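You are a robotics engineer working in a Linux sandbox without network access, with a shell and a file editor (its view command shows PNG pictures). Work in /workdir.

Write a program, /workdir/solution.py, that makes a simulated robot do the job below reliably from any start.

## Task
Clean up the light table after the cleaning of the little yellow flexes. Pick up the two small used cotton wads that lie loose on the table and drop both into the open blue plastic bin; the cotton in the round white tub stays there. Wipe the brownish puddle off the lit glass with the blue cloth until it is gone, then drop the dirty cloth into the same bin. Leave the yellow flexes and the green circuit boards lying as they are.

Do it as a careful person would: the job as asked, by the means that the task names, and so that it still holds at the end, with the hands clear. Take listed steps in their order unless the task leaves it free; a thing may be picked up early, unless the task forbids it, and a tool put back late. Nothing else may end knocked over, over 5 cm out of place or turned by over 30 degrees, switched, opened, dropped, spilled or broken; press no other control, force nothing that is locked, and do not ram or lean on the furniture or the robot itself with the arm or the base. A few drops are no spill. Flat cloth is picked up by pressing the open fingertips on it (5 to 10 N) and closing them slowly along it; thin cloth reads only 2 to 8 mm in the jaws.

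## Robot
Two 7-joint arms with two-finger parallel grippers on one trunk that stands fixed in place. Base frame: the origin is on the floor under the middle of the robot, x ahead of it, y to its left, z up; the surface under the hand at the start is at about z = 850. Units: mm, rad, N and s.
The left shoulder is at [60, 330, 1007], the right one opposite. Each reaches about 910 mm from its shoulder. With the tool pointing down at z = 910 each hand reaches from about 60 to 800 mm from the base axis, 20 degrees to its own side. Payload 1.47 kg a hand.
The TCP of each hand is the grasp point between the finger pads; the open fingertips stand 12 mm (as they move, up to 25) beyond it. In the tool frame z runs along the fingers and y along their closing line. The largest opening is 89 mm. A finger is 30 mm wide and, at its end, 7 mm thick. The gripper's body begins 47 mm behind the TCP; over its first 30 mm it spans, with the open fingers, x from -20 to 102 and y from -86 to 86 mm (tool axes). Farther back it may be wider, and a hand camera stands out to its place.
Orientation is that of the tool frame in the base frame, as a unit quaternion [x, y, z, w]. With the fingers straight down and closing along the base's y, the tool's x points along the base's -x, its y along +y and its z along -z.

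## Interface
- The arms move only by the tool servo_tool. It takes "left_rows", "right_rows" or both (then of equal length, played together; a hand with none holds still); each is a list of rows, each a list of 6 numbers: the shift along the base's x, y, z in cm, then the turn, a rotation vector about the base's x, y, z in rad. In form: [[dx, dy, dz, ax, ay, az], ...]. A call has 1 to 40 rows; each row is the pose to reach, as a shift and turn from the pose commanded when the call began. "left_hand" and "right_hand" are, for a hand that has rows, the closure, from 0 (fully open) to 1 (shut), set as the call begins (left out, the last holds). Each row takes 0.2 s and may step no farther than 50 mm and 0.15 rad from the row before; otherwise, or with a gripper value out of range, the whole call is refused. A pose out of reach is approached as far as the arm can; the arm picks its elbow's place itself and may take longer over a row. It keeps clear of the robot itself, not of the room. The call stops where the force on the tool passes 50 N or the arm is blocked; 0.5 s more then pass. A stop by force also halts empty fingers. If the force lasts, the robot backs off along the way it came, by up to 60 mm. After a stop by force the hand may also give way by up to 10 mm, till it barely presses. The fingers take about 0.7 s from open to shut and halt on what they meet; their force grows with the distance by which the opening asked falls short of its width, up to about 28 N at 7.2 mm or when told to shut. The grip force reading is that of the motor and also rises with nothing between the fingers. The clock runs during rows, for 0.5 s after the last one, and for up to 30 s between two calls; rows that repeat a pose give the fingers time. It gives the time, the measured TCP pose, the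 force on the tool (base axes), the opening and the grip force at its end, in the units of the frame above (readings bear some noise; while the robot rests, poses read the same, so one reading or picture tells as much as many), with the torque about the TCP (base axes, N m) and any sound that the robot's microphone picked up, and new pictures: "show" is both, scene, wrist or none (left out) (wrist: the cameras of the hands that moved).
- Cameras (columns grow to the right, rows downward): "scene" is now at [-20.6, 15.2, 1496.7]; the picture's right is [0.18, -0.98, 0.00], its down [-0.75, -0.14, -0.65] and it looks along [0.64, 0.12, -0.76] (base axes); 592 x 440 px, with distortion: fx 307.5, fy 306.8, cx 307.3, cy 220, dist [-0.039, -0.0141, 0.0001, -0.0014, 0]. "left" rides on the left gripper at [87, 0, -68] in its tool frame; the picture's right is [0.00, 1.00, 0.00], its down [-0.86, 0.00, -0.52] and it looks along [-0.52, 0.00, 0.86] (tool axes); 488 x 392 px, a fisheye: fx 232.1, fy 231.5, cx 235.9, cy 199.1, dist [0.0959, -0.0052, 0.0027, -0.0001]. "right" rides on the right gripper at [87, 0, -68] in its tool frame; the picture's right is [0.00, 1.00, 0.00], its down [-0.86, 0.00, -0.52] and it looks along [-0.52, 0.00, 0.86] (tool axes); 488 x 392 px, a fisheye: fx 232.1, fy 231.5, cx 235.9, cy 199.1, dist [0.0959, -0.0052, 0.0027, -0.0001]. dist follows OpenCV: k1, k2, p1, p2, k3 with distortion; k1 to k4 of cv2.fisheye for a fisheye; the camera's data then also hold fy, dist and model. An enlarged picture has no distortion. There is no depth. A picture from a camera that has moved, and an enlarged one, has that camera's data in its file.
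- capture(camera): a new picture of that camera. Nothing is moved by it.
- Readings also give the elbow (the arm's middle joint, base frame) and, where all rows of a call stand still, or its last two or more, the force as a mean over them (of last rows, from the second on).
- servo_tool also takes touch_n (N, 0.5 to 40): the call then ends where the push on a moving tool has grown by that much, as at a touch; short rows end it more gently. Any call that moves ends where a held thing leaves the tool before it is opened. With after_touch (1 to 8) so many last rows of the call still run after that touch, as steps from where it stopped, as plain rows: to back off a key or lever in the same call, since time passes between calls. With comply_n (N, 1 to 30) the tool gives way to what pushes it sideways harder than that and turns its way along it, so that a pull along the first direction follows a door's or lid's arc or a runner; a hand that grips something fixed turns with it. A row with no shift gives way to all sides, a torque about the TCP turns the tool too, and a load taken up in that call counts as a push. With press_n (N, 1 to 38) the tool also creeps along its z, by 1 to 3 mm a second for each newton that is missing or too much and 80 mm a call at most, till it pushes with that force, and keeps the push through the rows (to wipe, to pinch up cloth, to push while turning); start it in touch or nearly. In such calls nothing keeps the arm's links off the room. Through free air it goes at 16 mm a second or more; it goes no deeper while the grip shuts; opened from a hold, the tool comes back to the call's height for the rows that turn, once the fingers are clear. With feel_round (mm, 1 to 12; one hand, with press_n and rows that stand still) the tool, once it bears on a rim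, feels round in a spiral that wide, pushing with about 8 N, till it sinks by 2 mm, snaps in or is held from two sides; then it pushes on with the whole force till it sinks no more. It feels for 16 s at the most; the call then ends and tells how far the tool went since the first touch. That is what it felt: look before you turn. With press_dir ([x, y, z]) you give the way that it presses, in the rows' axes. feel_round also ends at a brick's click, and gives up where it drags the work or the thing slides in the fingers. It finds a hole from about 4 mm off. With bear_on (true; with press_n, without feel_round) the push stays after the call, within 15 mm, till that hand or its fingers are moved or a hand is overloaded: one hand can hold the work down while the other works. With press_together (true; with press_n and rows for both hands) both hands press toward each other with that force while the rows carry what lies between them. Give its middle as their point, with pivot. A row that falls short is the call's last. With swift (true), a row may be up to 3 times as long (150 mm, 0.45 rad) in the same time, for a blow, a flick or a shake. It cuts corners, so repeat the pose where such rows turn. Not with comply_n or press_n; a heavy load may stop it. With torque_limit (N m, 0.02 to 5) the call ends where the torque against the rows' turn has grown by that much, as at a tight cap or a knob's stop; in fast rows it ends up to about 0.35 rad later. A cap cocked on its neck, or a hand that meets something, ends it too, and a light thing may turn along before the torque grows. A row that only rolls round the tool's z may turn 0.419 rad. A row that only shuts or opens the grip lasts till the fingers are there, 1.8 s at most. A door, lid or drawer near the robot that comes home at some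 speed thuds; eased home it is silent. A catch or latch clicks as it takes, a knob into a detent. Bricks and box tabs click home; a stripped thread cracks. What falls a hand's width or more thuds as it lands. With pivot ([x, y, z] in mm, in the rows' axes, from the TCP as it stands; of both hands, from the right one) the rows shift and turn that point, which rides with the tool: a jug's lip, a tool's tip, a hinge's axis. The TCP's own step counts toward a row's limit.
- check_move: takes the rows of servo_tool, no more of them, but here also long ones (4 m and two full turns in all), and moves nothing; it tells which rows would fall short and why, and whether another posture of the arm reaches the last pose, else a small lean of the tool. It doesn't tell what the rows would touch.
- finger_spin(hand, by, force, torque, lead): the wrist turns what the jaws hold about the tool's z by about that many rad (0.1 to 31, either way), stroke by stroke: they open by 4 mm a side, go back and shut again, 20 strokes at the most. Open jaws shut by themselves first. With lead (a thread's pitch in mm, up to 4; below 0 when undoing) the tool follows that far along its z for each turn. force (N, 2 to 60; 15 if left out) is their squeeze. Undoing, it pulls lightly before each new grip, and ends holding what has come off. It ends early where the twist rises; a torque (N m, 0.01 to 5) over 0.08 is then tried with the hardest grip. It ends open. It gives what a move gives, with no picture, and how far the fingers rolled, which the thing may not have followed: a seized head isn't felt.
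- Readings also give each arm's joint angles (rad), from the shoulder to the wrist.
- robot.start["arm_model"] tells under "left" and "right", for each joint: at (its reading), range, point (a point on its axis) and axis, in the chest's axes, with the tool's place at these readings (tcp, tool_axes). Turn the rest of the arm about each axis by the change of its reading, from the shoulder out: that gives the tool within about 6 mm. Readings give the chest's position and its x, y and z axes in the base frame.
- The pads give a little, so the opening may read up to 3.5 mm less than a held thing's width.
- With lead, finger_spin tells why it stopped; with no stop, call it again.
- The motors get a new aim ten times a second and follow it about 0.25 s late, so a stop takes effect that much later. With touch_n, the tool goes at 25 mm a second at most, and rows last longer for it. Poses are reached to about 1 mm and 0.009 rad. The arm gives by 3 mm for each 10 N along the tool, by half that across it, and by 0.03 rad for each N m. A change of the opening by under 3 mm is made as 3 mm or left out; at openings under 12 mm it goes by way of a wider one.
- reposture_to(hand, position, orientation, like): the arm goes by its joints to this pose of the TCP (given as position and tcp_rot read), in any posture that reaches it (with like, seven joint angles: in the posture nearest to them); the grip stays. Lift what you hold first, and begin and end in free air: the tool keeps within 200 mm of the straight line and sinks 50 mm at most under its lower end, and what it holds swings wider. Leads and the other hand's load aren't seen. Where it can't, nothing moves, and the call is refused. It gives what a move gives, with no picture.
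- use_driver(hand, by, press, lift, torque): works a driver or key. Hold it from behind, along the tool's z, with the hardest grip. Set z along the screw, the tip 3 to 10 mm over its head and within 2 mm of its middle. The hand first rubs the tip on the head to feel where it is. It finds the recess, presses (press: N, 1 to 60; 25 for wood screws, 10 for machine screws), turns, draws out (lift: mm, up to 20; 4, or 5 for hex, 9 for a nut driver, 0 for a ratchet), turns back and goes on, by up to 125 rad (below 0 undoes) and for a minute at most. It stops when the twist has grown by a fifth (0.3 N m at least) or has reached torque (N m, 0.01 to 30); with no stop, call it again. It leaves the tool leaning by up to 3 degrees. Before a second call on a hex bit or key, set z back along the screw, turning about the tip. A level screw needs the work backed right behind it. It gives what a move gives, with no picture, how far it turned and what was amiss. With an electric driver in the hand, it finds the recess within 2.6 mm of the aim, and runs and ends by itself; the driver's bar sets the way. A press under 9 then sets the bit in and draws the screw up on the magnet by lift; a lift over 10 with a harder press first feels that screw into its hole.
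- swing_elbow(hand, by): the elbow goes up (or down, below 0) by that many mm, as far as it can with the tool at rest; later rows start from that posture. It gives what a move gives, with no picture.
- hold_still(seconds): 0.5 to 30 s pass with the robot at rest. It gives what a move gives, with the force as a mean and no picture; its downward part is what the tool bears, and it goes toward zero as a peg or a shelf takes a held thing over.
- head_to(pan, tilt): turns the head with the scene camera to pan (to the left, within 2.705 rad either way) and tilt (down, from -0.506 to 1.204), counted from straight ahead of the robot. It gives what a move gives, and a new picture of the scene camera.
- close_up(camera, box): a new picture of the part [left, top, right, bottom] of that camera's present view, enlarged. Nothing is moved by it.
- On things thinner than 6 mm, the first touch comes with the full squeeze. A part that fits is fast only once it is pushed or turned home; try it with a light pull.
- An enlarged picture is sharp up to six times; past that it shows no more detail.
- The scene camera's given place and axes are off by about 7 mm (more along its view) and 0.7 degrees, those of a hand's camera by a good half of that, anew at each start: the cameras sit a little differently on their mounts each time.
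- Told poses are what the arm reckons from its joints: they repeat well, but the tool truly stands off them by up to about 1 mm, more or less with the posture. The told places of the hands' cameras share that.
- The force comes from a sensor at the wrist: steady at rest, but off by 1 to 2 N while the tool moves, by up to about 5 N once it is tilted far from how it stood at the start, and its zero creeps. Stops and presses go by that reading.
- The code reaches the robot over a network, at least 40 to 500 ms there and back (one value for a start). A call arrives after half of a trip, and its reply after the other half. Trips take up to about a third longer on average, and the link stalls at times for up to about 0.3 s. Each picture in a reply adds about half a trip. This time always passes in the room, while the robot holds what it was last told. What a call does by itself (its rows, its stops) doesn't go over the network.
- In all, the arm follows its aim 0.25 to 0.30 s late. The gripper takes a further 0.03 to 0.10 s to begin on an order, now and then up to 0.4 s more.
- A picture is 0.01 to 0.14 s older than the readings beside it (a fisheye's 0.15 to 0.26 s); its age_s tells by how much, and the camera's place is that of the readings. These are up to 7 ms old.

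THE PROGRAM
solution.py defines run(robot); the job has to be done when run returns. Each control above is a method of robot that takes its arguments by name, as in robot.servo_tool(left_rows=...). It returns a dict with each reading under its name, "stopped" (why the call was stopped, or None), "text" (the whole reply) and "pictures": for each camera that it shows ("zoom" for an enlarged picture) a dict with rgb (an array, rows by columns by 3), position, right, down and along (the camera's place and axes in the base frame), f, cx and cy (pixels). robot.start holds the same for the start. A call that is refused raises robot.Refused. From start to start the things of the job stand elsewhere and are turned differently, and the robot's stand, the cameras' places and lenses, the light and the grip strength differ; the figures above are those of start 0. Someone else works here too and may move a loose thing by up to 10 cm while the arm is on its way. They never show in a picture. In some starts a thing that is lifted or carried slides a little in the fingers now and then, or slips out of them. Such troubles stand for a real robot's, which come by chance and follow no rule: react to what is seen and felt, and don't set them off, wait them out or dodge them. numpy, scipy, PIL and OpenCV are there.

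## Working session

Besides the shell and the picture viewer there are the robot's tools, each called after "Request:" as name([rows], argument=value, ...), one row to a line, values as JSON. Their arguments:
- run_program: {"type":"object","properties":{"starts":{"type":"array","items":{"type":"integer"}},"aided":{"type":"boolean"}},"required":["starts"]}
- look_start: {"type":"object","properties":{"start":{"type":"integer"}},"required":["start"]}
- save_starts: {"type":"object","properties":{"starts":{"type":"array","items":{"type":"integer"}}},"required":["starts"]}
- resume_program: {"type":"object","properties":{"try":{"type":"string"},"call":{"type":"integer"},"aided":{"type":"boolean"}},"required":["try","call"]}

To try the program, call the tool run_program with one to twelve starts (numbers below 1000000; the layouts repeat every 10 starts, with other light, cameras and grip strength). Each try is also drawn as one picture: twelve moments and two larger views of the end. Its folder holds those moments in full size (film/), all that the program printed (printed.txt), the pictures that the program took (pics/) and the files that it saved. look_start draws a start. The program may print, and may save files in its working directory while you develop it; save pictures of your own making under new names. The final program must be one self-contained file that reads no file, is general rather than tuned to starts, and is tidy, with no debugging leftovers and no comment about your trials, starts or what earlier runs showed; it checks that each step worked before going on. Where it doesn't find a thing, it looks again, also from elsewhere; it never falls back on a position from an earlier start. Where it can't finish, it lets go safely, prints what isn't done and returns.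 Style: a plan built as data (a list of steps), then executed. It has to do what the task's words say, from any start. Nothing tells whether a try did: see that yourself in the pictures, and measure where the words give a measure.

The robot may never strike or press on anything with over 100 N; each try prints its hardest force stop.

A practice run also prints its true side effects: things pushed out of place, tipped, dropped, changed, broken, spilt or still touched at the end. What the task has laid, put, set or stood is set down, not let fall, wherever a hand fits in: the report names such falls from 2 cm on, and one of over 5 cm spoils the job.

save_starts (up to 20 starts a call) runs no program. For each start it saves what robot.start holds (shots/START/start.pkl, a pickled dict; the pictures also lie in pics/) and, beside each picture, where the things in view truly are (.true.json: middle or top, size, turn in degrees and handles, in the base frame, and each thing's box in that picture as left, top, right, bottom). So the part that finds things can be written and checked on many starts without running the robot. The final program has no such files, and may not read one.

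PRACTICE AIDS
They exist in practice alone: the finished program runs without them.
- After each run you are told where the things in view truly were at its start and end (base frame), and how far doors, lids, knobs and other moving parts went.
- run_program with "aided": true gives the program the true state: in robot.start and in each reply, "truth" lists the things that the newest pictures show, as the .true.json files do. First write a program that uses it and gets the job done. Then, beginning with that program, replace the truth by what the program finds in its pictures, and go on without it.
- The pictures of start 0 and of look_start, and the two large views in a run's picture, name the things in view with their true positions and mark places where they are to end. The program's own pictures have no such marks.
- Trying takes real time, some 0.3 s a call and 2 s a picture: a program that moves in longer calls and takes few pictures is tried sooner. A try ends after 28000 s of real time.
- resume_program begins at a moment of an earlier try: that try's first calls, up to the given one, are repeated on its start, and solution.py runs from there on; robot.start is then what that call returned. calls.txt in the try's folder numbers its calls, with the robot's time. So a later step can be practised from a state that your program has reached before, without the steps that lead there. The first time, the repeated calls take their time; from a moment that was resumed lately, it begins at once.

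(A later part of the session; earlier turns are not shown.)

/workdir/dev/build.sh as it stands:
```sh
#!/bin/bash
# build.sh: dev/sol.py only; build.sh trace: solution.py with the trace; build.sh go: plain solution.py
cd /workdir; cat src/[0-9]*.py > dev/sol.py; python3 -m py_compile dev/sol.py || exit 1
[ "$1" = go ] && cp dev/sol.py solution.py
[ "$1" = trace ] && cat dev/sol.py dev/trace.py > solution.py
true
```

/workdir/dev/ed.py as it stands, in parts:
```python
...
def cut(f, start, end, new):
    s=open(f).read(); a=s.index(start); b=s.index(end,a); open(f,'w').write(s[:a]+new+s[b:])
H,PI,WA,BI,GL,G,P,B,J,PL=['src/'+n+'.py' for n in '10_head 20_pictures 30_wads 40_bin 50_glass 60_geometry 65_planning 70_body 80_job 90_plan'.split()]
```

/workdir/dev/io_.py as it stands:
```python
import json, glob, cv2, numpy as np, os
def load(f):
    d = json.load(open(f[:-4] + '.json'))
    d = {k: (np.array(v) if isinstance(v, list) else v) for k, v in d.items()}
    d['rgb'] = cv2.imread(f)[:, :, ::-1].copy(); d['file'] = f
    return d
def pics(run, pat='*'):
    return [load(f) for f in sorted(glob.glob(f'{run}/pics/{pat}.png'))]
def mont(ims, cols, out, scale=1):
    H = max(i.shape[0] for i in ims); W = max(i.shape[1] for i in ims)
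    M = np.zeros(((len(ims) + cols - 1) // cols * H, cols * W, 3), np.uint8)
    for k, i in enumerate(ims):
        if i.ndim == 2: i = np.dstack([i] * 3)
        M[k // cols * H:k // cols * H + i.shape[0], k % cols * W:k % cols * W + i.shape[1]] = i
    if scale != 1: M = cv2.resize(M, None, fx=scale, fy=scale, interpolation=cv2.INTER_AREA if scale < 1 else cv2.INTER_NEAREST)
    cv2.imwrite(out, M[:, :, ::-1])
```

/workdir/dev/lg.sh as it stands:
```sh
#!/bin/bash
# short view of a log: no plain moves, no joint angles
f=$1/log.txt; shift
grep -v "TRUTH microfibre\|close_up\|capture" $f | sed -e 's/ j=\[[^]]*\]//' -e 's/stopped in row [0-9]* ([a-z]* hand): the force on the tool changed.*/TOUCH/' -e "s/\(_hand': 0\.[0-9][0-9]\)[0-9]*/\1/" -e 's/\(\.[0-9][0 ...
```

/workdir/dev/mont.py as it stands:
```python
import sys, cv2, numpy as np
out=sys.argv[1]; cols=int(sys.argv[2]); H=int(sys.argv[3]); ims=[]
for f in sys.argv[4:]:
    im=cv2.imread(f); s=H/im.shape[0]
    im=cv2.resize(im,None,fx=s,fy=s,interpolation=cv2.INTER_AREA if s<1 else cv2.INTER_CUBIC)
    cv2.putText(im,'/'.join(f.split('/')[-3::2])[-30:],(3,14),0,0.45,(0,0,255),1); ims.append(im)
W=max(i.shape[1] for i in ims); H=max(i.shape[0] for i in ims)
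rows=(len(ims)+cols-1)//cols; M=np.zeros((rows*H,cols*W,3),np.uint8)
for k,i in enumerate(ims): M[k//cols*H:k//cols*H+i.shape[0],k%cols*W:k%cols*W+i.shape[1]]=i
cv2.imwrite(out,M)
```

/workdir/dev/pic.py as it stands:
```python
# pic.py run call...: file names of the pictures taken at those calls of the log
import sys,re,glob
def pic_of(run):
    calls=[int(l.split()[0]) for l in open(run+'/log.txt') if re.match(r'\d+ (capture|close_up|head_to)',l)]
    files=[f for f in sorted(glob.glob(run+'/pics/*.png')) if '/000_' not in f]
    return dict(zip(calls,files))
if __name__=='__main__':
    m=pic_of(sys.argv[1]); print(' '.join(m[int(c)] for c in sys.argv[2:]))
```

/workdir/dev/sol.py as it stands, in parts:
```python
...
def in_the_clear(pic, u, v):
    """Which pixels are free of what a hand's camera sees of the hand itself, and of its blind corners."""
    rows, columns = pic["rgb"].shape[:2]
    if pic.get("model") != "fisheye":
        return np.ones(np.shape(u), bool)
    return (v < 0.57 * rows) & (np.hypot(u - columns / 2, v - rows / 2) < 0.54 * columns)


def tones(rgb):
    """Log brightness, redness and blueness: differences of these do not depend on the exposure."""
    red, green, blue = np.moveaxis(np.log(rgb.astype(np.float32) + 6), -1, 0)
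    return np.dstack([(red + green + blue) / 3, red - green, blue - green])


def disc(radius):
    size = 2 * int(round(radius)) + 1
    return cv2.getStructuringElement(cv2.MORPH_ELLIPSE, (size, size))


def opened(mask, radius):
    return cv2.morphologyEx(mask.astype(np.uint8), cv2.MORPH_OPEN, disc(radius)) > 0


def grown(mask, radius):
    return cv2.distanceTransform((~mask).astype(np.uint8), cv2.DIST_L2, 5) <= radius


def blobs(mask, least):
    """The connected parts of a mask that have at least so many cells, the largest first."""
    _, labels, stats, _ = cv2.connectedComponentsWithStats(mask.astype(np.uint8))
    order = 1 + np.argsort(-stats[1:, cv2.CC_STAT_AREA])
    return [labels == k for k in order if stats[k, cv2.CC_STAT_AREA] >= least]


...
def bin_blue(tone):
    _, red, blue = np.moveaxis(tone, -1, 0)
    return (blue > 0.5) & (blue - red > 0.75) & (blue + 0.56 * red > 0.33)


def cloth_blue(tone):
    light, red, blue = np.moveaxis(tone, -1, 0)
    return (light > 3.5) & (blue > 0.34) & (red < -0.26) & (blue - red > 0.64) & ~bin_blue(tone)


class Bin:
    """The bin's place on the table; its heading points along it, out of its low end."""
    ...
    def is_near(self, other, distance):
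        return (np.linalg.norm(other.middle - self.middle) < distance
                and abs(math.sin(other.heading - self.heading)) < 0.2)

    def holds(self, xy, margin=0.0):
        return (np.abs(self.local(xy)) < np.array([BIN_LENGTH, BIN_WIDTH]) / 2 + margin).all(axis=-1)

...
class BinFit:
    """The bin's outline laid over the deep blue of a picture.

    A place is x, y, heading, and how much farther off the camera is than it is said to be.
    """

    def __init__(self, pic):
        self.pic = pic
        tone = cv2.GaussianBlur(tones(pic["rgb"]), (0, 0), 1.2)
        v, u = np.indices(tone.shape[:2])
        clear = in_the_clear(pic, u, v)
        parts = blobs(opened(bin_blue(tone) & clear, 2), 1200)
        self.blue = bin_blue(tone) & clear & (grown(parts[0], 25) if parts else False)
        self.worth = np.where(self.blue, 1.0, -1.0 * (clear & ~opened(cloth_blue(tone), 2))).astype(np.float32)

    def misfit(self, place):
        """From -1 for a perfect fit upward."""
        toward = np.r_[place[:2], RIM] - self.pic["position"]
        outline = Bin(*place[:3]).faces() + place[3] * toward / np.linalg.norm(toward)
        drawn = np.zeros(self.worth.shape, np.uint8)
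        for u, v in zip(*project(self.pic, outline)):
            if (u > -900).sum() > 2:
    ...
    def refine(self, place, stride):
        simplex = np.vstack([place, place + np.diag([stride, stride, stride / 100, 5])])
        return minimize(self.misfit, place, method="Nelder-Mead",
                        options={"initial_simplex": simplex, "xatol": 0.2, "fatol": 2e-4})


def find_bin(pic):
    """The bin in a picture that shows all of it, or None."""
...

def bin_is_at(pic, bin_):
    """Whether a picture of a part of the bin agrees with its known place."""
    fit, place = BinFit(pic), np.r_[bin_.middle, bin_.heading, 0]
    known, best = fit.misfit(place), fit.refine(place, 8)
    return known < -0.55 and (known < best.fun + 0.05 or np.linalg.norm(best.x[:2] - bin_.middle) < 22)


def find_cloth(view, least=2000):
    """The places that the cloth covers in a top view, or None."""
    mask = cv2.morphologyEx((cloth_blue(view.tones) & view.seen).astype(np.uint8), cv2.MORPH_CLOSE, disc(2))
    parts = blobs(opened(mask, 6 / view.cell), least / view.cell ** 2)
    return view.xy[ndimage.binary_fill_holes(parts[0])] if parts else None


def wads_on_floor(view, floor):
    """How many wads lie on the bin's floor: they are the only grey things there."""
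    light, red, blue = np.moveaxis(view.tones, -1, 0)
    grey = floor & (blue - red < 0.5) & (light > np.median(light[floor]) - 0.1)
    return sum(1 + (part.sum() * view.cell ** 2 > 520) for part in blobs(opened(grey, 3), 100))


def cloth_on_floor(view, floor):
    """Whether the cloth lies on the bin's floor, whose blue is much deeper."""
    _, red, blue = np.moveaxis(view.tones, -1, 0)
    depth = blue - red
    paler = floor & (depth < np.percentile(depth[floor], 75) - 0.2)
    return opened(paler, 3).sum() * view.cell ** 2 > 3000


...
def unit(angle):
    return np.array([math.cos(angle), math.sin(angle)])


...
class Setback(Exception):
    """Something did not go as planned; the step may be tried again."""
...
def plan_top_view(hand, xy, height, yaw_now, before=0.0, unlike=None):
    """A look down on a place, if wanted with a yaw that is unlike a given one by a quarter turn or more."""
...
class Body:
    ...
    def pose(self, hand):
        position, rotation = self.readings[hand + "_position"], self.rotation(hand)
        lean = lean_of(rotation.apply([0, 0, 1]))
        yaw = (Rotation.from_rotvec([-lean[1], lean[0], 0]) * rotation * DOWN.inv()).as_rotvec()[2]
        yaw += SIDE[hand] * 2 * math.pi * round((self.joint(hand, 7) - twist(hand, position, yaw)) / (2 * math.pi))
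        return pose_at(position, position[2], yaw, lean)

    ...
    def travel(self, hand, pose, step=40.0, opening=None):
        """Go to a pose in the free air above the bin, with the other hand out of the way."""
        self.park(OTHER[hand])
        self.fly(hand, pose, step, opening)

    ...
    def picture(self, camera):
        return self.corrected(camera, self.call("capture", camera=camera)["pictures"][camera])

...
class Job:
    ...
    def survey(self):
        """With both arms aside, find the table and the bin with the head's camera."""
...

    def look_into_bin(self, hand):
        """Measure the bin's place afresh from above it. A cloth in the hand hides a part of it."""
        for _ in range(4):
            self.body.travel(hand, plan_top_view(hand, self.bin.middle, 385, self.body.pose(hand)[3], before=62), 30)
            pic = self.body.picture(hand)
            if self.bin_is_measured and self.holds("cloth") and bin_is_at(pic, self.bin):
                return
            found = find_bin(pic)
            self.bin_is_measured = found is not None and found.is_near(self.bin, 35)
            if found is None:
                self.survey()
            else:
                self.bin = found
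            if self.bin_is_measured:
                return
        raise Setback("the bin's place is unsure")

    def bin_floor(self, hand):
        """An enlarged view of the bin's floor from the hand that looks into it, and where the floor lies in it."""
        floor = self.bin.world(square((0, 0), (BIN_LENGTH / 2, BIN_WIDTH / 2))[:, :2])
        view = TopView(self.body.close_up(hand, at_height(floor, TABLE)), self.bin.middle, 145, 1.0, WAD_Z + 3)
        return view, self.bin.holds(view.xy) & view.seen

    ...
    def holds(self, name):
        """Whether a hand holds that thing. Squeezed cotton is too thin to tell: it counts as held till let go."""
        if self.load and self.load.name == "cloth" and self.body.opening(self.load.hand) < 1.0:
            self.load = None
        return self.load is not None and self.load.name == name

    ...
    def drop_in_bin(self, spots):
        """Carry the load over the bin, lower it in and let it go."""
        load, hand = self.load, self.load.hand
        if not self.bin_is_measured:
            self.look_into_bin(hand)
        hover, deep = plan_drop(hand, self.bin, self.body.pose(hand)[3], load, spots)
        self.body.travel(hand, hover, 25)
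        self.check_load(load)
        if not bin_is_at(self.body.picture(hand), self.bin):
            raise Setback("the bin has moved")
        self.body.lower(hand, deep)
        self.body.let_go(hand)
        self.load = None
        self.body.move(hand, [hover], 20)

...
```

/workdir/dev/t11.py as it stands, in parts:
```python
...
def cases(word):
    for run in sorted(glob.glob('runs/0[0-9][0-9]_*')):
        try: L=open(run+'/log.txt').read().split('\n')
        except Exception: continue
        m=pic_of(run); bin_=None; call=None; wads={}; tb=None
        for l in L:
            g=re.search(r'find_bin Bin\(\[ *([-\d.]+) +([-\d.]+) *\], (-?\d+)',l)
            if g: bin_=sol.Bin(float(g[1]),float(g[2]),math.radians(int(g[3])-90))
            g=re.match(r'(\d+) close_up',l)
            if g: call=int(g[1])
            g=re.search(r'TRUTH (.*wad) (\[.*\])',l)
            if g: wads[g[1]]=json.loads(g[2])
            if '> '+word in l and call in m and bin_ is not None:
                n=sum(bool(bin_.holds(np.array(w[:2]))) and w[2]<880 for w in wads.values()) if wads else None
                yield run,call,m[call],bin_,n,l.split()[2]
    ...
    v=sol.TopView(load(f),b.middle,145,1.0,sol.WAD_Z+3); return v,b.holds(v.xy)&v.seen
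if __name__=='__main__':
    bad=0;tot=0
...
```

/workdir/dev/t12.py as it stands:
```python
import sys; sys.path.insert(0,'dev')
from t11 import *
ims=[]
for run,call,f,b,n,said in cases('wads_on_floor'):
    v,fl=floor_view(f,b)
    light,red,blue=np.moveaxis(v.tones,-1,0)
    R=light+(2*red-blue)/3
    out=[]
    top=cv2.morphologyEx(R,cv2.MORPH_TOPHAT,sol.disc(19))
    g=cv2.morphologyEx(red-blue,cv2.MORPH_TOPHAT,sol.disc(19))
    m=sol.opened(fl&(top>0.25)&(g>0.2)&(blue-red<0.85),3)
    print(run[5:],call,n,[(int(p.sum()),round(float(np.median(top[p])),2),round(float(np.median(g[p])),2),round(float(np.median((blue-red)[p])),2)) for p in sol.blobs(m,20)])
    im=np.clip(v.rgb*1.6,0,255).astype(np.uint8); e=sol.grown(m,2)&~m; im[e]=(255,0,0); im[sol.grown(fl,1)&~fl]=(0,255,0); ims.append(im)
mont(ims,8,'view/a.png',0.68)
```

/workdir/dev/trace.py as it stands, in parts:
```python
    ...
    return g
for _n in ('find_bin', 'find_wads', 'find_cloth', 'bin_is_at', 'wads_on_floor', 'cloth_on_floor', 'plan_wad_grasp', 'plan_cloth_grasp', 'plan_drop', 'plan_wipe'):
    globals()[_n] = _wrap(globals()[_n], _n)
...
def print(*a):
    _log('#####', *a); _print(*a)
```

View /workdir/view/a.png

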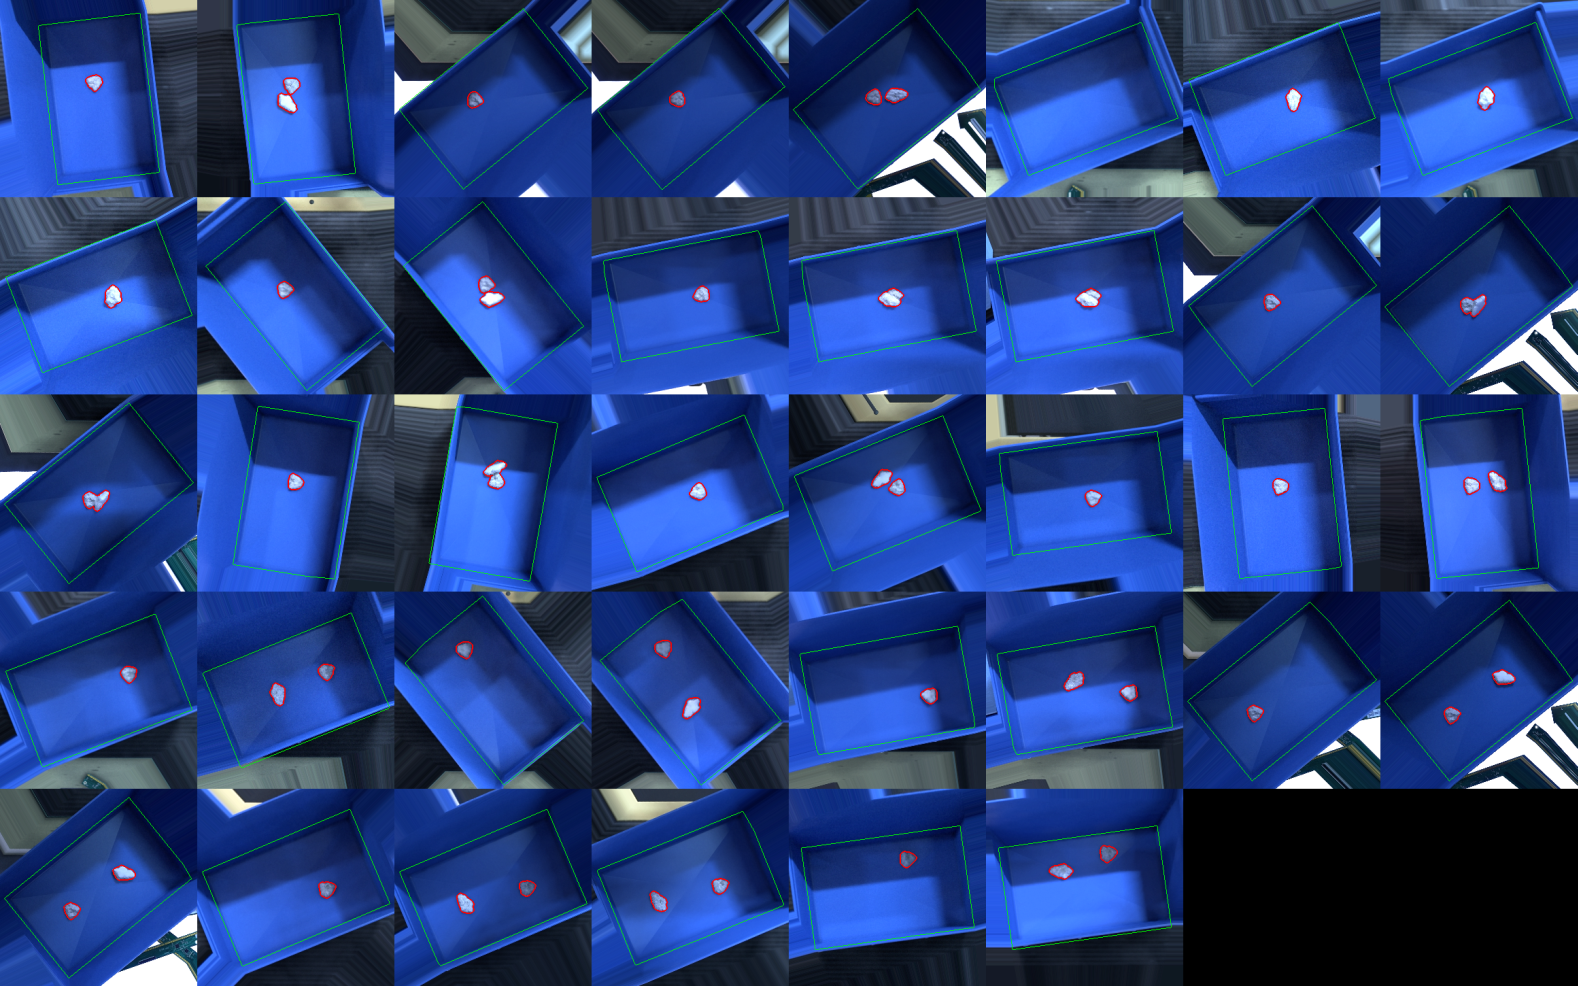

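```bash
cd /workdir; cat > /tmp/e.py <<'E'
import sys; sys.path.insert(0,'dev'); from ed import *
cut(BI,'def wads_on_floor','def cloth_on_floor','''def wads_on_floor(view, floor):
    """How many wads lie on the bin's floor: small patches that are redder and greyer than all round them."""
    light, red, blue = np.moveaxis(view.tones, -1, 0)
    redder, greyer = (cv2.morphologyEx(layer, cv2.MORPH_TOPHAT, disc(19))
                      for layer in (light + (2 * red - blue) / 3, red - blue))
    patches = blobs(opened(floor & (redder > 0.4) & (greyer > 0.3), 3), 100)
    return sum(1 + (patch.sum() * view.cell ** 2 > 540) for patch in patches)


''')
E
cat dev/ed.py; python3 /tmp/e.py; dev/build.sh; python3 dev/t11.py; W=200 dev/lg.sh runs/023_start21 | grep -n "plan_wipe" ; grep -n "plan_drop" runs/023_start21/log.txt | cut -c1-150;  W=170 dev/lg.sh runs/023_start21 | tail -n +175 | head -50
```

```text
def sub(f, old, new, n=1):
    s=open(f).read(); assert s.count(old)==n, (f, old, s.count(old)); open(f,'w').write(s.replace(old,new))
def cut(f, start, end, new):
    s=open(f).read(); a=s.index(start); b=s.index(end,a); open(f,'w').write(s[:a]+new+s[b:])
H,PI,WA,BI,GL,G,P,B,J,PL=['src/'+n+'.py' for n in '10_head 20_pictures 30_wads 40_bin 50_glass 60_geometry 65_planning 70_body 80_job 90_plan'.split()]
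runs/017_start5 63 runs/017_start5/pics/081_zoom.png truth 2 said 2 now 3
runs/018_start21 120 runs/018_start21/pics/149_zoom.png truth 2 said 1 now 1
runs/018_start21 172 runs/018_start21/pics/207_zoom.png truth 2 said 1 now 1
runs/018_start25 63 runs/018_start25/pics/080_zoom.png truth 2 said 1 now 3
runs/023_start21 67 runs/023_start21/pics/086_zoom.png truth 2 said 2 now 3
runs/023_start25 39 runs/023_start25/pics/049_zoom.png truth 1 said 0 now 2
runs/023_start25 74 runs/023_start25/pics/092_zoom.png truth 2 said 1 now 4
runs/023_start25 123 runs/023_start25/pics/149_zoom.png truth 2 said 1 now 3
runs/023_start27 65 runs/023_start27/pics/085_zoom.png truth 2 said 1 now 3
9 of 38
126:   > plan_wipe [[584.78, 29.78, 875.02, 1.57, 0.0, 0.0], [513.78, 29.78, 875.02, 1.57, 0.0, 0.0], [584.78, 50.53, 875.02, 1.57, 0.0, 0.0], [513.78, 50.53, 875.02, 1.57, 0.0, 0.0], [584.78, 71.28, 875.
43:   > plan_drop [[341.35, 292.93, 1035.15, -2.78, 0.06, 0.13], [340.99, 292.13, 975.0, -2.78, 0.01, 0.03]] (0.0s)
88:   > plan_drop [[371.31, 221.16, 1031.0, 3.52, 0.0, 0.0], [371.31, 221.16, 955.0, 3.52, 0.0, 0.0]] (0.0s)
194:   > plan_drop [[359.55, 251.5, 1099.87, 1.95, 0.0, 0.0], [359.55, 251.5, 965.0, 1.95, 0.0, 0.0]] (0.0s)
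##### Setback: the bin's place is unsure.
139 t=292.4 servo left n=8 {} p=[ 357.  268. 1167.] [ 2.09 -0.   -0.  ] F=[0.3, 0.4, -0.4] w=3.3 gf=13.6 el=1286  
   > find_bin None (1.8s)
141 t=296.5 servo left n=6 {} p=[ 290.  450. 1190.] [2.01 0.   0.  ] F=[0.2, 0.0, -0.2] w=3.3 gf=13.7 el=1272  
142 head_to {'pan': 0.0, 'tilt': 0.85}
   > find_bin Bin([368.1 247. ], 383) (0.8s)
143 t=301.0 servo left n=8 {} p=[ 356.  268. 1167.] [ 2.09 -0.    0.  ] F=[0.0, 0.4, -0.4] w=3.3 gf=13.5 el=1286  
   > find_bin None (0.8s)
145 t=304.3 servo left n=6 {} p=[ 290.  451. 1190.] [ 2.  0. -0.] F=[0.6, 0.4, -0.1] w=3.3 gf=13.3 el=1272  
146 head_to {'pan': 0.0, 'tilt': 0.85}
   > find_bin Bin([370.2 245.9], 383) (0.9s)
147 t=308.9 servo left n=8 {} p=[ 358.  267. 1167.] [ 2.1 -0.   0. ] F=[0.3, 0.6, -0.5] w=3.3 gf=13.3 el=1286  
   > find_bin None (0.8s)
149 t=312.0 servo left n=6 {} p=[ 289.  450. 1190.] [2. 0. 0.] F=[0.1, 0.4, -0.4] w=3.3 gf=13.4 el=1272  
150 head_to {'pan': 0.0, 'tilt': 0.85}
   > find_bin Bin([369.4 246.2], 382) (0.7s)
151 t=316.5 servo left n=8 {} p=[ 358.  268. 1167.] [ 2.09 -0.    0.  ] F=[-0.1, 0.3, -0.3] w=3.3 gf=13.6 el=1286  
   > find_bin None (0.9s)
153 t=319.9 servo left n=6 {} p=[ 289.  451. 1190.] [ 2.  0. -0.] F=[-0.1, 0.1, -0.6] w=3.3 gf=14.1 el=1272  
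154 head_to {'pan': 0.0, 'tilt': 0.85}
   > find_bin Bin([368.4 245.6], 383) (0.7s)
##### Setback: the bin's place is unsure.
155 t=324.6 servo left n=8 {} p=[ 356.  267. 1167.] [ 2.1 -0.   0. ] F=[0.0, 0.3, -0.7] w=3.3 gf=13.7 el=1286  
   > find_bin None (0.5s)
157 t=327.4 servo left n=6 {} p=[ 290.  451. 1190.] [2. 0. 0.] F=[0.1, 0.1, -0.7] w=3.3 gf=13.8 el=1272  
158 head_to {'pan': 0.0, 'tilt': 0.85}
   > find_bin Bin([368.4 247. ], 383) (0.6s)
159 t=331.8 servo left n=8 {} p=[ 356.  269. 1167.] [ 2.09  0.   -0.01] F=[0.2, 0.3, -0.3] w=3.3 gf=12.9 el=1285  
   > find_bin None (1.1s)
161 t=335.1 servo left n=6 {} p=[ 290.  450. 1190.] [ 2.   -0.01  0.01] F=[0.3, 0.2, -0.2] w=3.3 gf=13.7 el=1272  
162 head_to {'pan': 0.0, 'tilt': 0.85}
   > find_bin Bin([368.2 246.7], 383) (0.5s)
163 t=339.4 servo left n=8 {} p=[ 356.  268. 1167.] [ 2.09  0.01 -0.  ] F=[0.1, 0.2, -0.4] w=3.3 gf=13.7 el=1285  
   > find_bin None (1.1s)
165 t=342.8 servo left n=6 {} p=[ 290.  450. 1191.] [ 2. -0.  0.] F=[0.6, 0.3, -0.3] w=3.3 gf=13.1 el=1272  
166 head_to {'pan': 0.0, 'tilt': 0.85}
   > find_bin Bin([367.6 246.4], 382) (1.2s)
167 t=347.7 servo left n=8 {} p=[ 355.  267. 1167.] [2.09 0.   0.  ] F=[0.3, 0.2, 0.0] w=3.3 gf=13.6 el=1285  
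   > find_bin None (0.8s)
169 t=350.8 servo left n=6 {} p=[ 289.  450. 1190.] [2. 0. 0.] F=[0.3, -0.1, -0.6] w=3.3 gf=13.8 el=1272  
170 head_to {'pan': 0.0, 'tilt': 0.85}
   > find_bin Bin([369.3 245.7], 382) (0.8s)
##### Setback: the bin's place is unsure.
171 t=355.4 servo left n=8 {} p=[ 358.  267. 1166.] [ 2.09 -0.    0.  ] F=[-0.1, 0.4, -0.3] w=3.3 gf=13.2 el=1286  
   > find_bin None (0.7s)
173 t=358.6 servo left n=6 {} p=[ 289.  450. 1191.] [ 2.    0.   -0.01] F=[0.4, 0.0, -0.4] w=3.3 gf=14.0 el=1272  
174 head_to {'pan': 0.0, 'tilt': 0.85}
   > find_bin Bin([368.2 245.6], 383) (1.4s)
175 t=363.8 servo left n=8 {} p=[ 356.  267. 1166.] [2.09 0.   0.  ] F=[0.3, 0.3, -0.4] w=3.3 gf=14.2 el=1285  
   > find_bin None (0.9s)
```

```bash
cd /workdir; sed -i 's/m=sol.opened.*/m=sol.opened(fl\&(top>0.4)\&(g>0.3),3)/' dev/t12.py; python3 dev/t12.py | grep "start25\|start27\|017_start5"; python3 dev/mont.py view/b.png 4 380 $(for c in $(grep -B1 "bin_is_at\|find_bin None" runs/023_start21/log.txt | grep capture | cut -d' ' -f1 | head -8); do python3 dev/pic.py runs/023_start21 $c; done); grep -A1 -B1 "bin_is_at" runs/023_start21/log.txt | cut -c1-100
```

```text
017_start5 31 1 [(338, 1.14, 0.94, 0.42)]
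017_start5 63 2 [(472, 0.58, 0.46, 1.03), (469, 1.32, 0.94, 0.46), (374, 1.37, 0.95, 0.43)]
018_start25 31 1 [(364, 1.15, 0.95, 0.48)]
018_start25 63 2 [(730, 1.13, 0.95, 0.52), (448, 0.6, 0.48, 1.08)]
018_start25 112 2 [(719, 1.25, 0.94, 0.47), (60, 0.52, 0.43, 1.32)]
018_start27 37 1 [(394, 1.19, 0.97, 0.38)]
018_start27 59 2 [(454, 1.32, 0.83, 0.45), (350, 0.97, 0.93, 0.44)]
023_start25 39 1 [(501, 0.51, 0.39, 0.96), (328, 0.92, 0.8, 0.49)]
023_start25 74 2 [(554, 0.6, 0.46, 1.1), (482, 1.53, 1.01, 0.48), (372, 1.13, 0.97, 0.51)]
023_start25 123 2 [(448, 1.26, 0.83, 0.48), (331, 0.9, 0.77, 0.48), (296, 0.46, 0.34, 0.97)]
023_start27 40 1 [(378, 1.07, 0.9, 0.42)]
023_start27 65 2 [(479, 1.29, 0.89, 0.46), (345, 0.92, 0.77, 0.51), (175, 0.48, 0.35, 1.07)]
023_start27 119 2 [(424, 0.9, 0.68, 0.51), (353, 1.08, 0.77, 0.48), (33, 0.51, 0.34, 1.0)]
29 capture {'camera': 'right'}
   > bin_is_at True (0.0s)
30 t=62.5 servo right n=8 {'touch_n': 7} p=[341. 293. 975.] [-2.78  0.01  0.03] F=[0.2, 0.1, 0.2] w=
--
57 capture {'camera': 'left'}
   > bin_is_at True (0.2s)
58 t=121.3 servo left n=9 {'touch_n': 7} p=[371. 221. 955.] [3.51 0.   0.  ] F=[0.0, 0.8, -0.3] w=1.
--
97 capture {'camera': 'left'}
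   > bin_is_at True (0.2s)
   > plan_wipe [[584.78, 29.78, 875.02, 1.57, 0.0, 0.0], [513.78, 29.78, 875.02, 1.57, 0.0, 0.0], [5
--
122 capture {'camera': 'left'}
   > bin_is_at False (0.2s)
##### Setback: the bin has moved.
```

View /workdir/view/b.png

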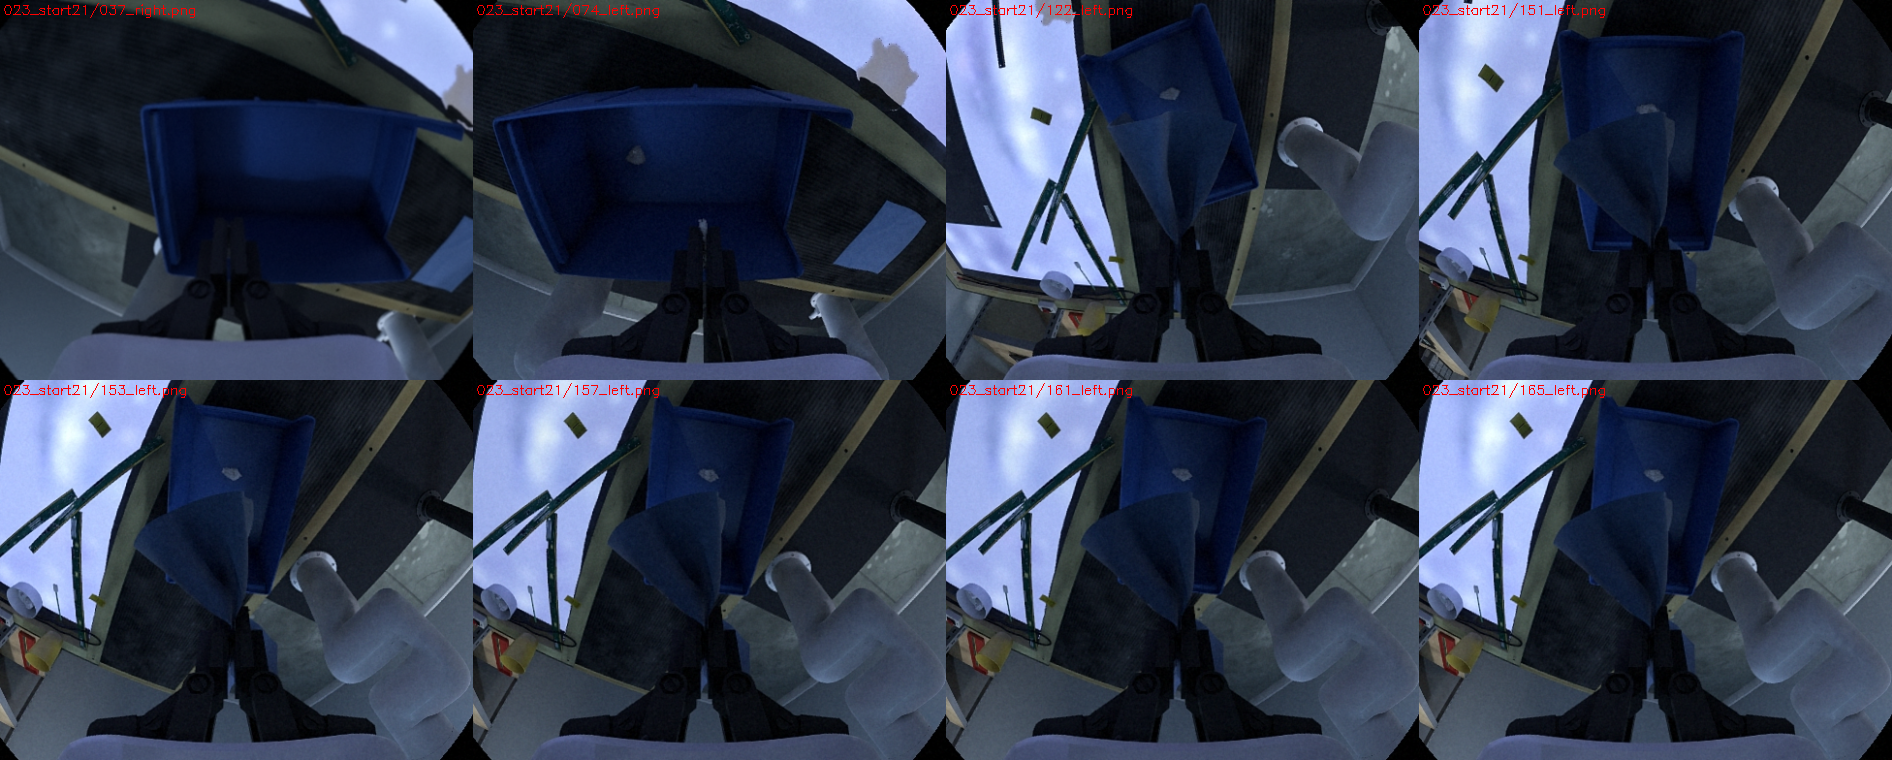

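```bash
cd /workdir; cat > /tmp/e.py <<'E'
import sys; sys.path.insert(0,'dev'); from ed import *
sub(BI,"opened(floor & (redder > 0.4) & (greyer > 0.3), 3), 100)","opened(floor & (redder > 0.4) & (greyer > 0.3) & (blue - red < 0.8), 3), 100)")
E
python3 /tmp/e.py; dev/build.sh; python3 dev/t11.py
cat > dev/t13.py <<'E'
# pictures of the bin taken with the cloth in the hand
import sys,re,glob,math,json; sys.path.insert(0,'dev')
import numpy as np, cv2
from io_ import *
from pic import pic_of
import sol
def cases(cloth=True):
    for run in sorted(glob.glob('runs/0[0-9][0-9]_*')):
        try: L=open(run+'/log.txt').read().split('\n')
        except Exception: continue
        m=pic_of(run); tb=None; call=None; w={}; n=0
        for l in L:
            g=re.search(r'TRUTH parts bin (\[.*\]) (\S+)',l)
            if g: c=json.loads(g[1]); tb=sol.Bin(c[0],c[1],math.radians(float(g[2])-90))
            g=re.match(r'\d+ t=\S+ \w+ (left|right).* w=(\S+) gf=(\S+)',l)
            if g: w[g[1]]=(float(g[2]),float(g[3]))
            g=re.match(r"(\d+) (capture|head_to|close_up)( \{'camera': '(\w+))?",l)
            if g: call,cam=int(g[1]),g[4]
            if ('> bin_is_at' in l or '> find_bin' in l) and cam in w and call in m and tb is not None:
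                if (2.5<w[cam][0]<12)==cloth:
                    n+=1
                    if n<=4 or not cloth: yield run,call,m[call],tb,l.split()[1]
if __name__=='__main__':
    ims=[]
    for run,call,f,b,what in cases():
        p=load(f); im=np.clip(p['rgb']*1.5,0,255).astype(np.uint8)
        cv2.polylines(im,[np.array([[236,290],[95,150],[125,95],[347,95],[377,150]])],True,(255,0,0),1)
        cv2.putText(im,run[5:]+' '+str(call),(5,15),0,0.5,(255,255,0)); ims.append(im[:300])
    print(len(ims)); mont(ims,6,'view/a.png',0.6)
E
python3 dev/t13.py
```

```text
runs/018_start21 120 runs/018_start21/pics/149_zoom.png truth 2 said 1 now 1
runs/018_start21 172 runs/018_start21/pics/207_zoom.png truth 2 said 1 now 1
2 of 38
50
```

View /workdir/view/a.png

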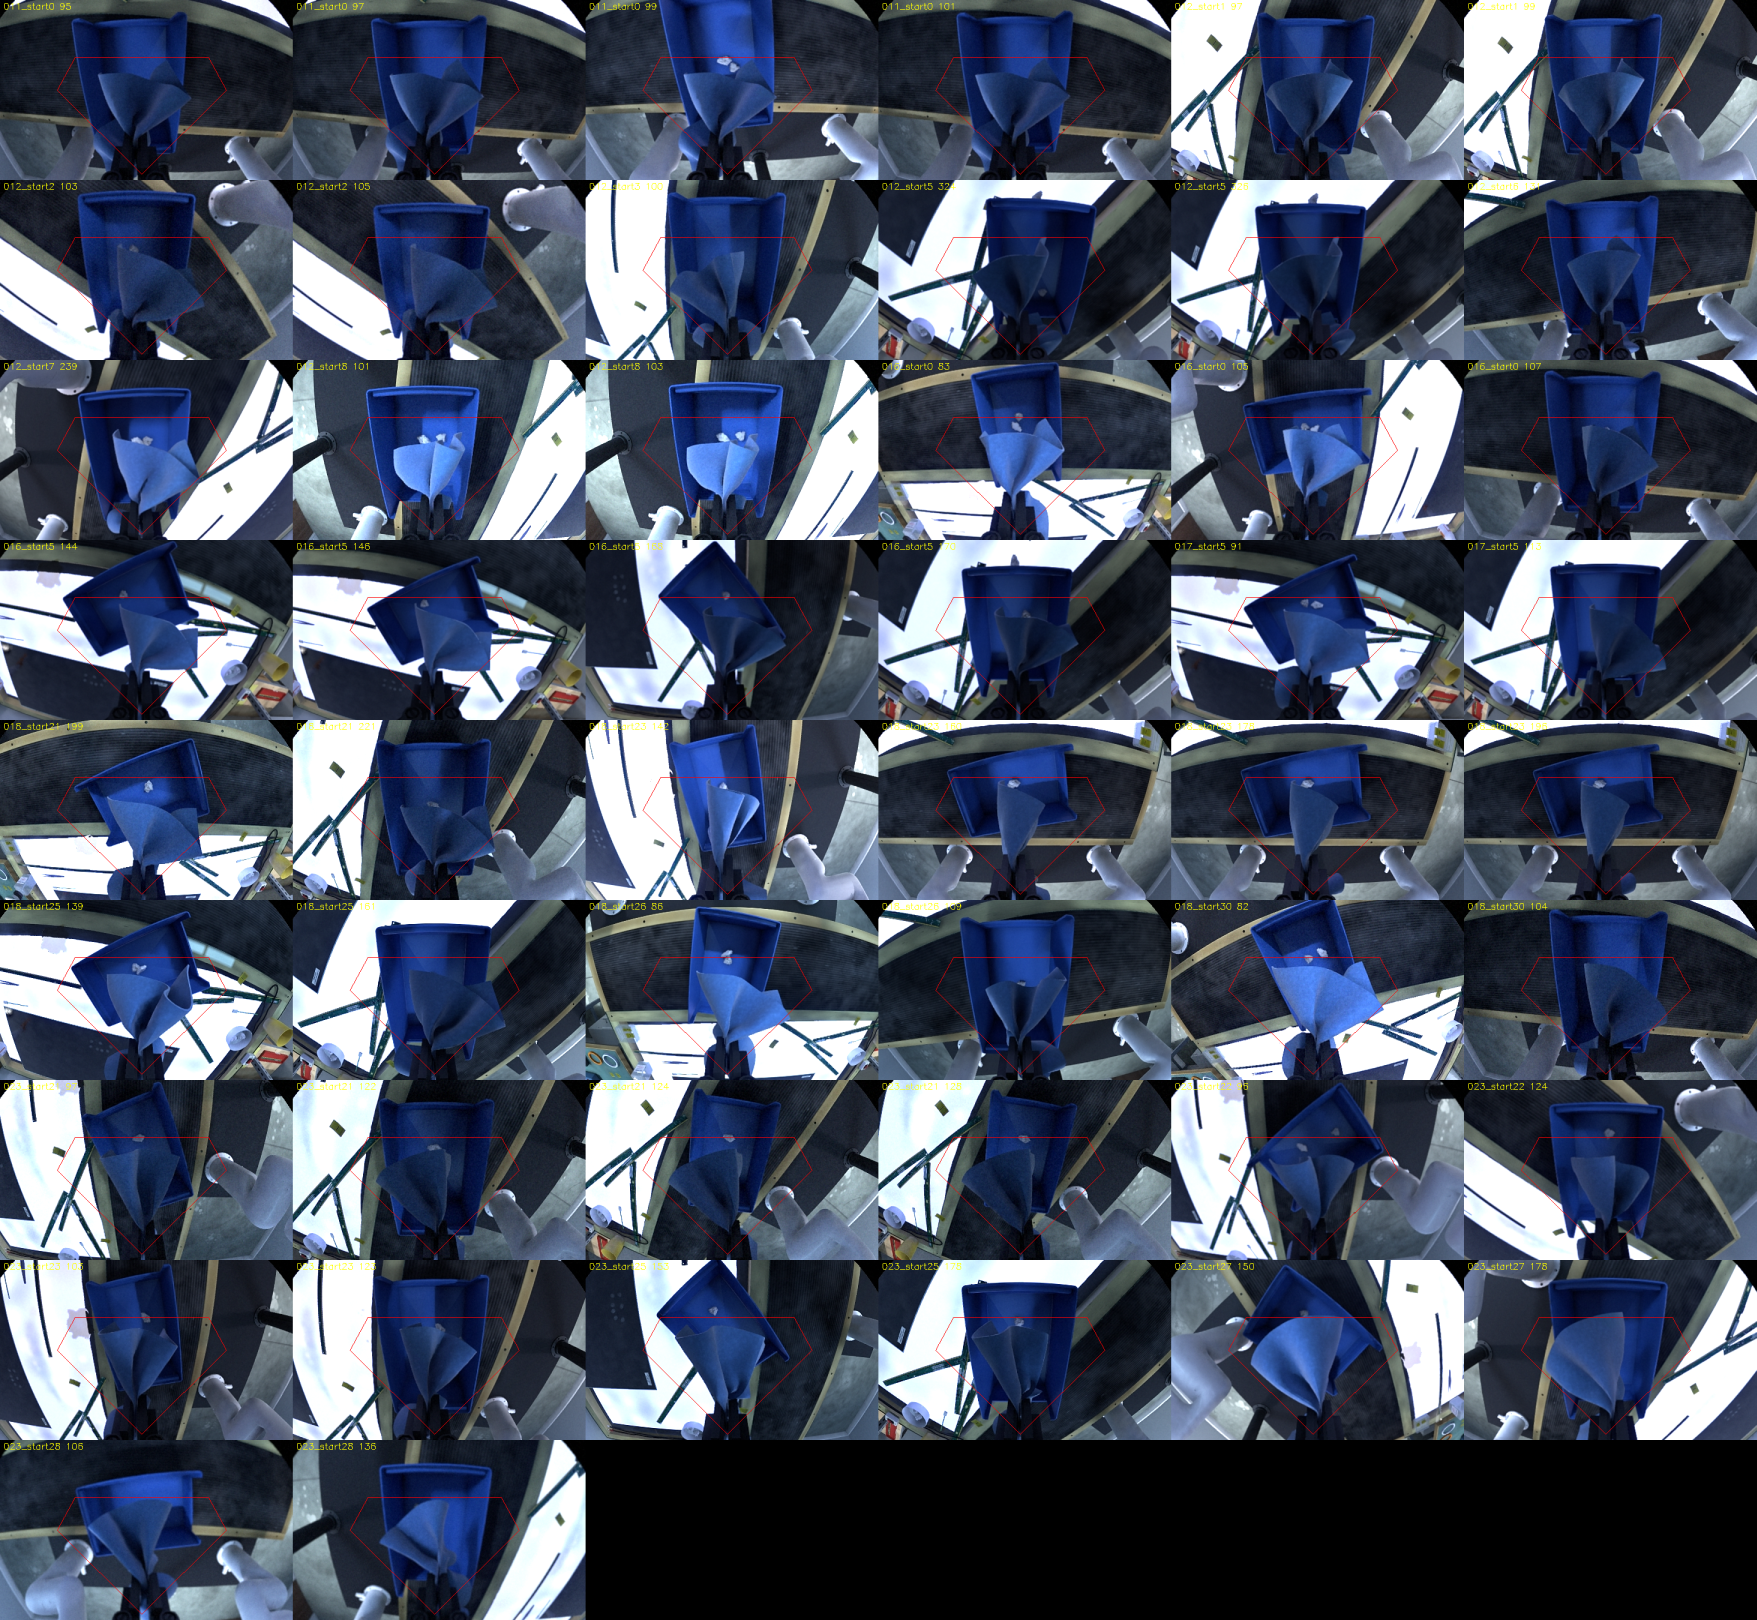

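```bash
cd /workdir; cat > dev/t14.py <<'E'
import sys; sys.path.insert(0,'dev')
from t13 import *
from sol import *
from multiprocessing import Pool
class Fit(BinFit):
    def __init__(self,pic,mode):
        self.pic=pic
        tone = cv2.GaussianBlur(tones(pic["rgb"]), (0, 0), 1.2)
        v, u = np.indices(tone.shape[:2])
        clear = in_the_clear(pic, u, v)
        zone=(v>90)&(np.abs(u-pic['cx'])<140)
        _,red,blue=np.moveaxis(tone,-1,0)
        if mode=='A': clear&=~zone
        if mode=='B': clear&=~(zone&grown(blue-red>0.45,3))
        if mode=='C': clear&=~(zone&grown(opened((blue-red>0.4)&~bin_blue(tone),3),6))
        parts = blobs(opened(bin_blue(tone) & clear, 2), 1200)
        self.blue = bin_blue(tone) & clear & (grown(parts[0], 25) if parts else False)
        self.worth = np.where(self.blue, 1.0, -1.0 * (clear & ~opened(cloth_blue(tone), 2))).astype(np.float32)
def one(c):
    run,call,f,b,what=c; p=load(f); out=[]
    for mode in 'ABC':
        F=Fit(p,mode); rng=np.random.default_rng(call); pl=np.r_[b.middle,b.heading,0]
        k=F.misfit(pl); row=[k]
        for d in (0,25,100):
            a=rng.uniform(0,6.28); r=F.refine(pl+np.r_[d*unit(a),rng.normal()*0.03*(d>0),0],20); r=F.refine(r.x,6)
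            row+=[r.fun,np.linalg.norm(r.x[:2]-b.middle),abs(r.x[2]-b.heading)]
        row+=[F.misfit(pl+np.r_[30*unit(a),0,0])]
        out.append(row)
    return out
if __name__=='__main__':
    C=list(cases()); R=np.array(Pool(4).map(one,C))
    np.set_printoptions(precision=2,suppress=True,linewidth=200)
    for m,mode in enumerate('ABC'):
        print(mode,'known, (fit,err,turn)x3, off30'); print(np.percentile(R[:,m],[0,50,90,100],axis=0))
E
nproc; time python3 dev/t14.py
```

```text
2
A known, (fit,err,turn)x3, off30
[[ -0.96  -1.     0.7    0.    -1.     1.16   0.    -1.     0.7    0.    -0.75]
 [ -0.87  -0.96   4.29   0.01  -0.96   4.86   0.01  -0.93   8.72   0.01  -0.44]
 [ -0.82  -0.93   8.9    0.02  -0.93   9.73   0.02   0.   101.21   0.07  -0.26]
 [ -0.77  -0.88  12.88   0.03  -0.88  11.14   0.03   0.   122.53   0.74   0.06]]
B known, (fit,err,turn)x3, off30
[[ -0.96  -0.99   0.47   0.    -0.99   0.43   0.    -0.99   0.72   0.    -0.73]
 [ -0.86  -0.96   4.14   0.01  -0.96   5.07   0.01  -0.93   9.37   0.02  -0.37]
 [ -0.82  -0.93   9.73   0.03  -0.93   9.41   0.02   0.   127.92   0.28  -0.18]
 [ -0.77  -0.88  12.9    0.04  -0.88  23.62   0.03   0.   217.19   1.61   0.07]]
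C known, (fit,err,turn)x3, off30
[[ -0.96  -0.98   0.44   0.    -0.98   0.92   0.    -0.98   0.59   0.    -0.77]
 [ -0.86  -0.92   4.73   0.01  -0.92   5.03   0.01  -0.92   6.43   0.01  -0.54]
 [ -0.73  -0.82   8.95   0.02  -0.82   8.96   0.02  -0.7   50.76   0.03  -0.39]
 [ -0.65  -0.75  11.14   0.05  -0.75  11.2    0.06  -0.5  113.55   1.59  -0.36]]
real	1m22.517s
user	2m7.553s
sys	0m1.017s
```

```bash
cd /workdir; cat > /tmp/e.py <<'E'
import sys; sys.path.insert(0,'dev'); from ed import *
sub(BI,'''    A place is x, y, heading, and how much farther off the camera is than it is said to be.
    """

    def __init__(self, pic):
        self.pic = pic
        tone = cv2.GaussianBlur(tones(pic["rgb"]), (0, 0), 1.2)
        v, u = np.indices(tone.shape[:2])
        clear = in_the_clear(pic, u, v)
''','''    A place is x, y, heading, and how much farther off the camera is than it is said to be.
    Where a cloth hangs from the camera's hand, that part of the picture is left out.
    """

    def __init__(self, pic, cloth_hangs=False):
        self.pic = pic
        tone = cv2.GaussianBlur(tones(pic["rgb"]), (0, 0), 1.2)
        v, u = np.indices(tone.shape[:2])
        veiled = cloth_hangs & (v > pic["cy"] - 0.47 * pic["f"]) & (np.abs(u - pic["cx"]) < 0.6 * pic["f"])
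        clear = in_the_clear(pic, u, v) & ~veiled
''')
cut(BI,'def bin_is_at','def find_cloth','''def refit_bin(pic, bin_, cloth_hangs):
    """The bin in a picture of a part of it, sought near its known place; or None."""
    fit, place = BinFit(pic, cloth_hangs), np.r_[bin_.middle, bin_.heading, 0]
    best = fit.refine(fit.refine(place, 16).x, 6)
    if best.fun > -0.7:
        return None
    return bin_ if fit.misfit(place) < best.fun + 0.05 else Bin(*best.x[:3])


''')
cut(J,'    def look_into_bin','    def bin_floor','''    def look_into_bin(self, hand):
        """Measure the bin's place afresh from above it."""
        for _ in range(4):
            self.body.travel(hand, plan_top_view(hand, self.bin.middle, 385, self.body.pose(hand)[3], before=62), 30)
            pic = self.body.picture(hand)
            found = refit_bin(pic, self.bin, True) if self.holds("cloth") else find_bin(pic)
            self.bin_is_measured = found is not None and found.is_near(self.bin, 35)
            if found is None:
                self.survey()
            else:
                self.bin = found
            if self.bin_is_measured:
                return
        raise Setback("the bin's place is unsure")

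''')
sub(J,'''        if not bin_is_at(self.body.picture(hand), self.bin):
            raise Setback("the bin has moved")
''','''        found = refit_bin(self.body.picture(hand), self.bin, self.holds("cloth"))
        if found is None or not found.is_near(self.bin, 22):
            raise Setback("the bin is not where it was")
''')
sub('dev/trace.py',"'bin_is_at'","'refit_bin'")
sub('dev/t13.py',"('> bin_is_at' in l or","('> bin_is_at' in l or '> refit_bin' in l or")
E
python3 /tmp/e.py; dev/build.sh
cat > dev/t15.py <<'E'
import sys; sys.path.insert(0,'dev')
from t13 import *
from sol import *
from multiprocessing import Pool
def one(c):
    (run,call,f,b,what),cl=c; p=load(f); rng=np.random.default_rng(call); out=[]
    for d in (5,40):
        a=rng.uniform(0,6.28); k=Bin(*(b.middle+d*unit(a)),b.heading); r=refit_bin(p,k,cl)
        out+=[-1,-1] if r is None else [np.linalg.norm(r.middle-b.middle),np.linalg.norm(r.middle-k.middle)]
    return out
if __name__=='__main__':
    np.set_printoptions(precision=1,suppress=True,linewidth=200)
    for cl in (True,False):
        C=[(c,cl) for c in cases(cl) if cl or c[4]!='find_bin']; R=np.array(Pool(2).map(one,C))
        print(cl,len(C),'err, shift (5 off); err, shift (40 off)'); print(np.percentile(R,[0,5,50,90,100],axis=0))
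E
time python3 dev/t15.py
```

```text
True 50 err, shift (5 off); err, shift (40 off)
[[ 0.4  0.   0.2 30.9]
 [ 2.1  0.   0.7 33.7]
 [ 5.   6.4  5.6 40.3]
 [ 8.9 12.8  9.2 46.7]
 [11.9 13.9 12.9 49.4]]
False 34 err, shift (5 off); err, shift (40 off)
[[ 1.4  0.   0.5 30.9]
 [ 3.   0.   1.8 33.1]
 [ 5.   0.   5.3 39.7]
 [ 6.3  9.1  8.  44.7]
 [10.2 12.1 14.  46.8]]
real	0m21.708s
user	0m36.986s
sys	0m1.084s
```

```bash
cd /workdir; F=""; for s in 21 22 23 25 27 28; do for c in $(grep -B1 "> inspect_glass" runs/023_start$s/log.txt | grep close_up | cut -d' ' -f1); do F="$F $(python3 dev/pic.py runs/023_start$s $c)"; done; done; python3 dev/mont.py view/a.png 4 300 $F
```

```text
(no output)
```

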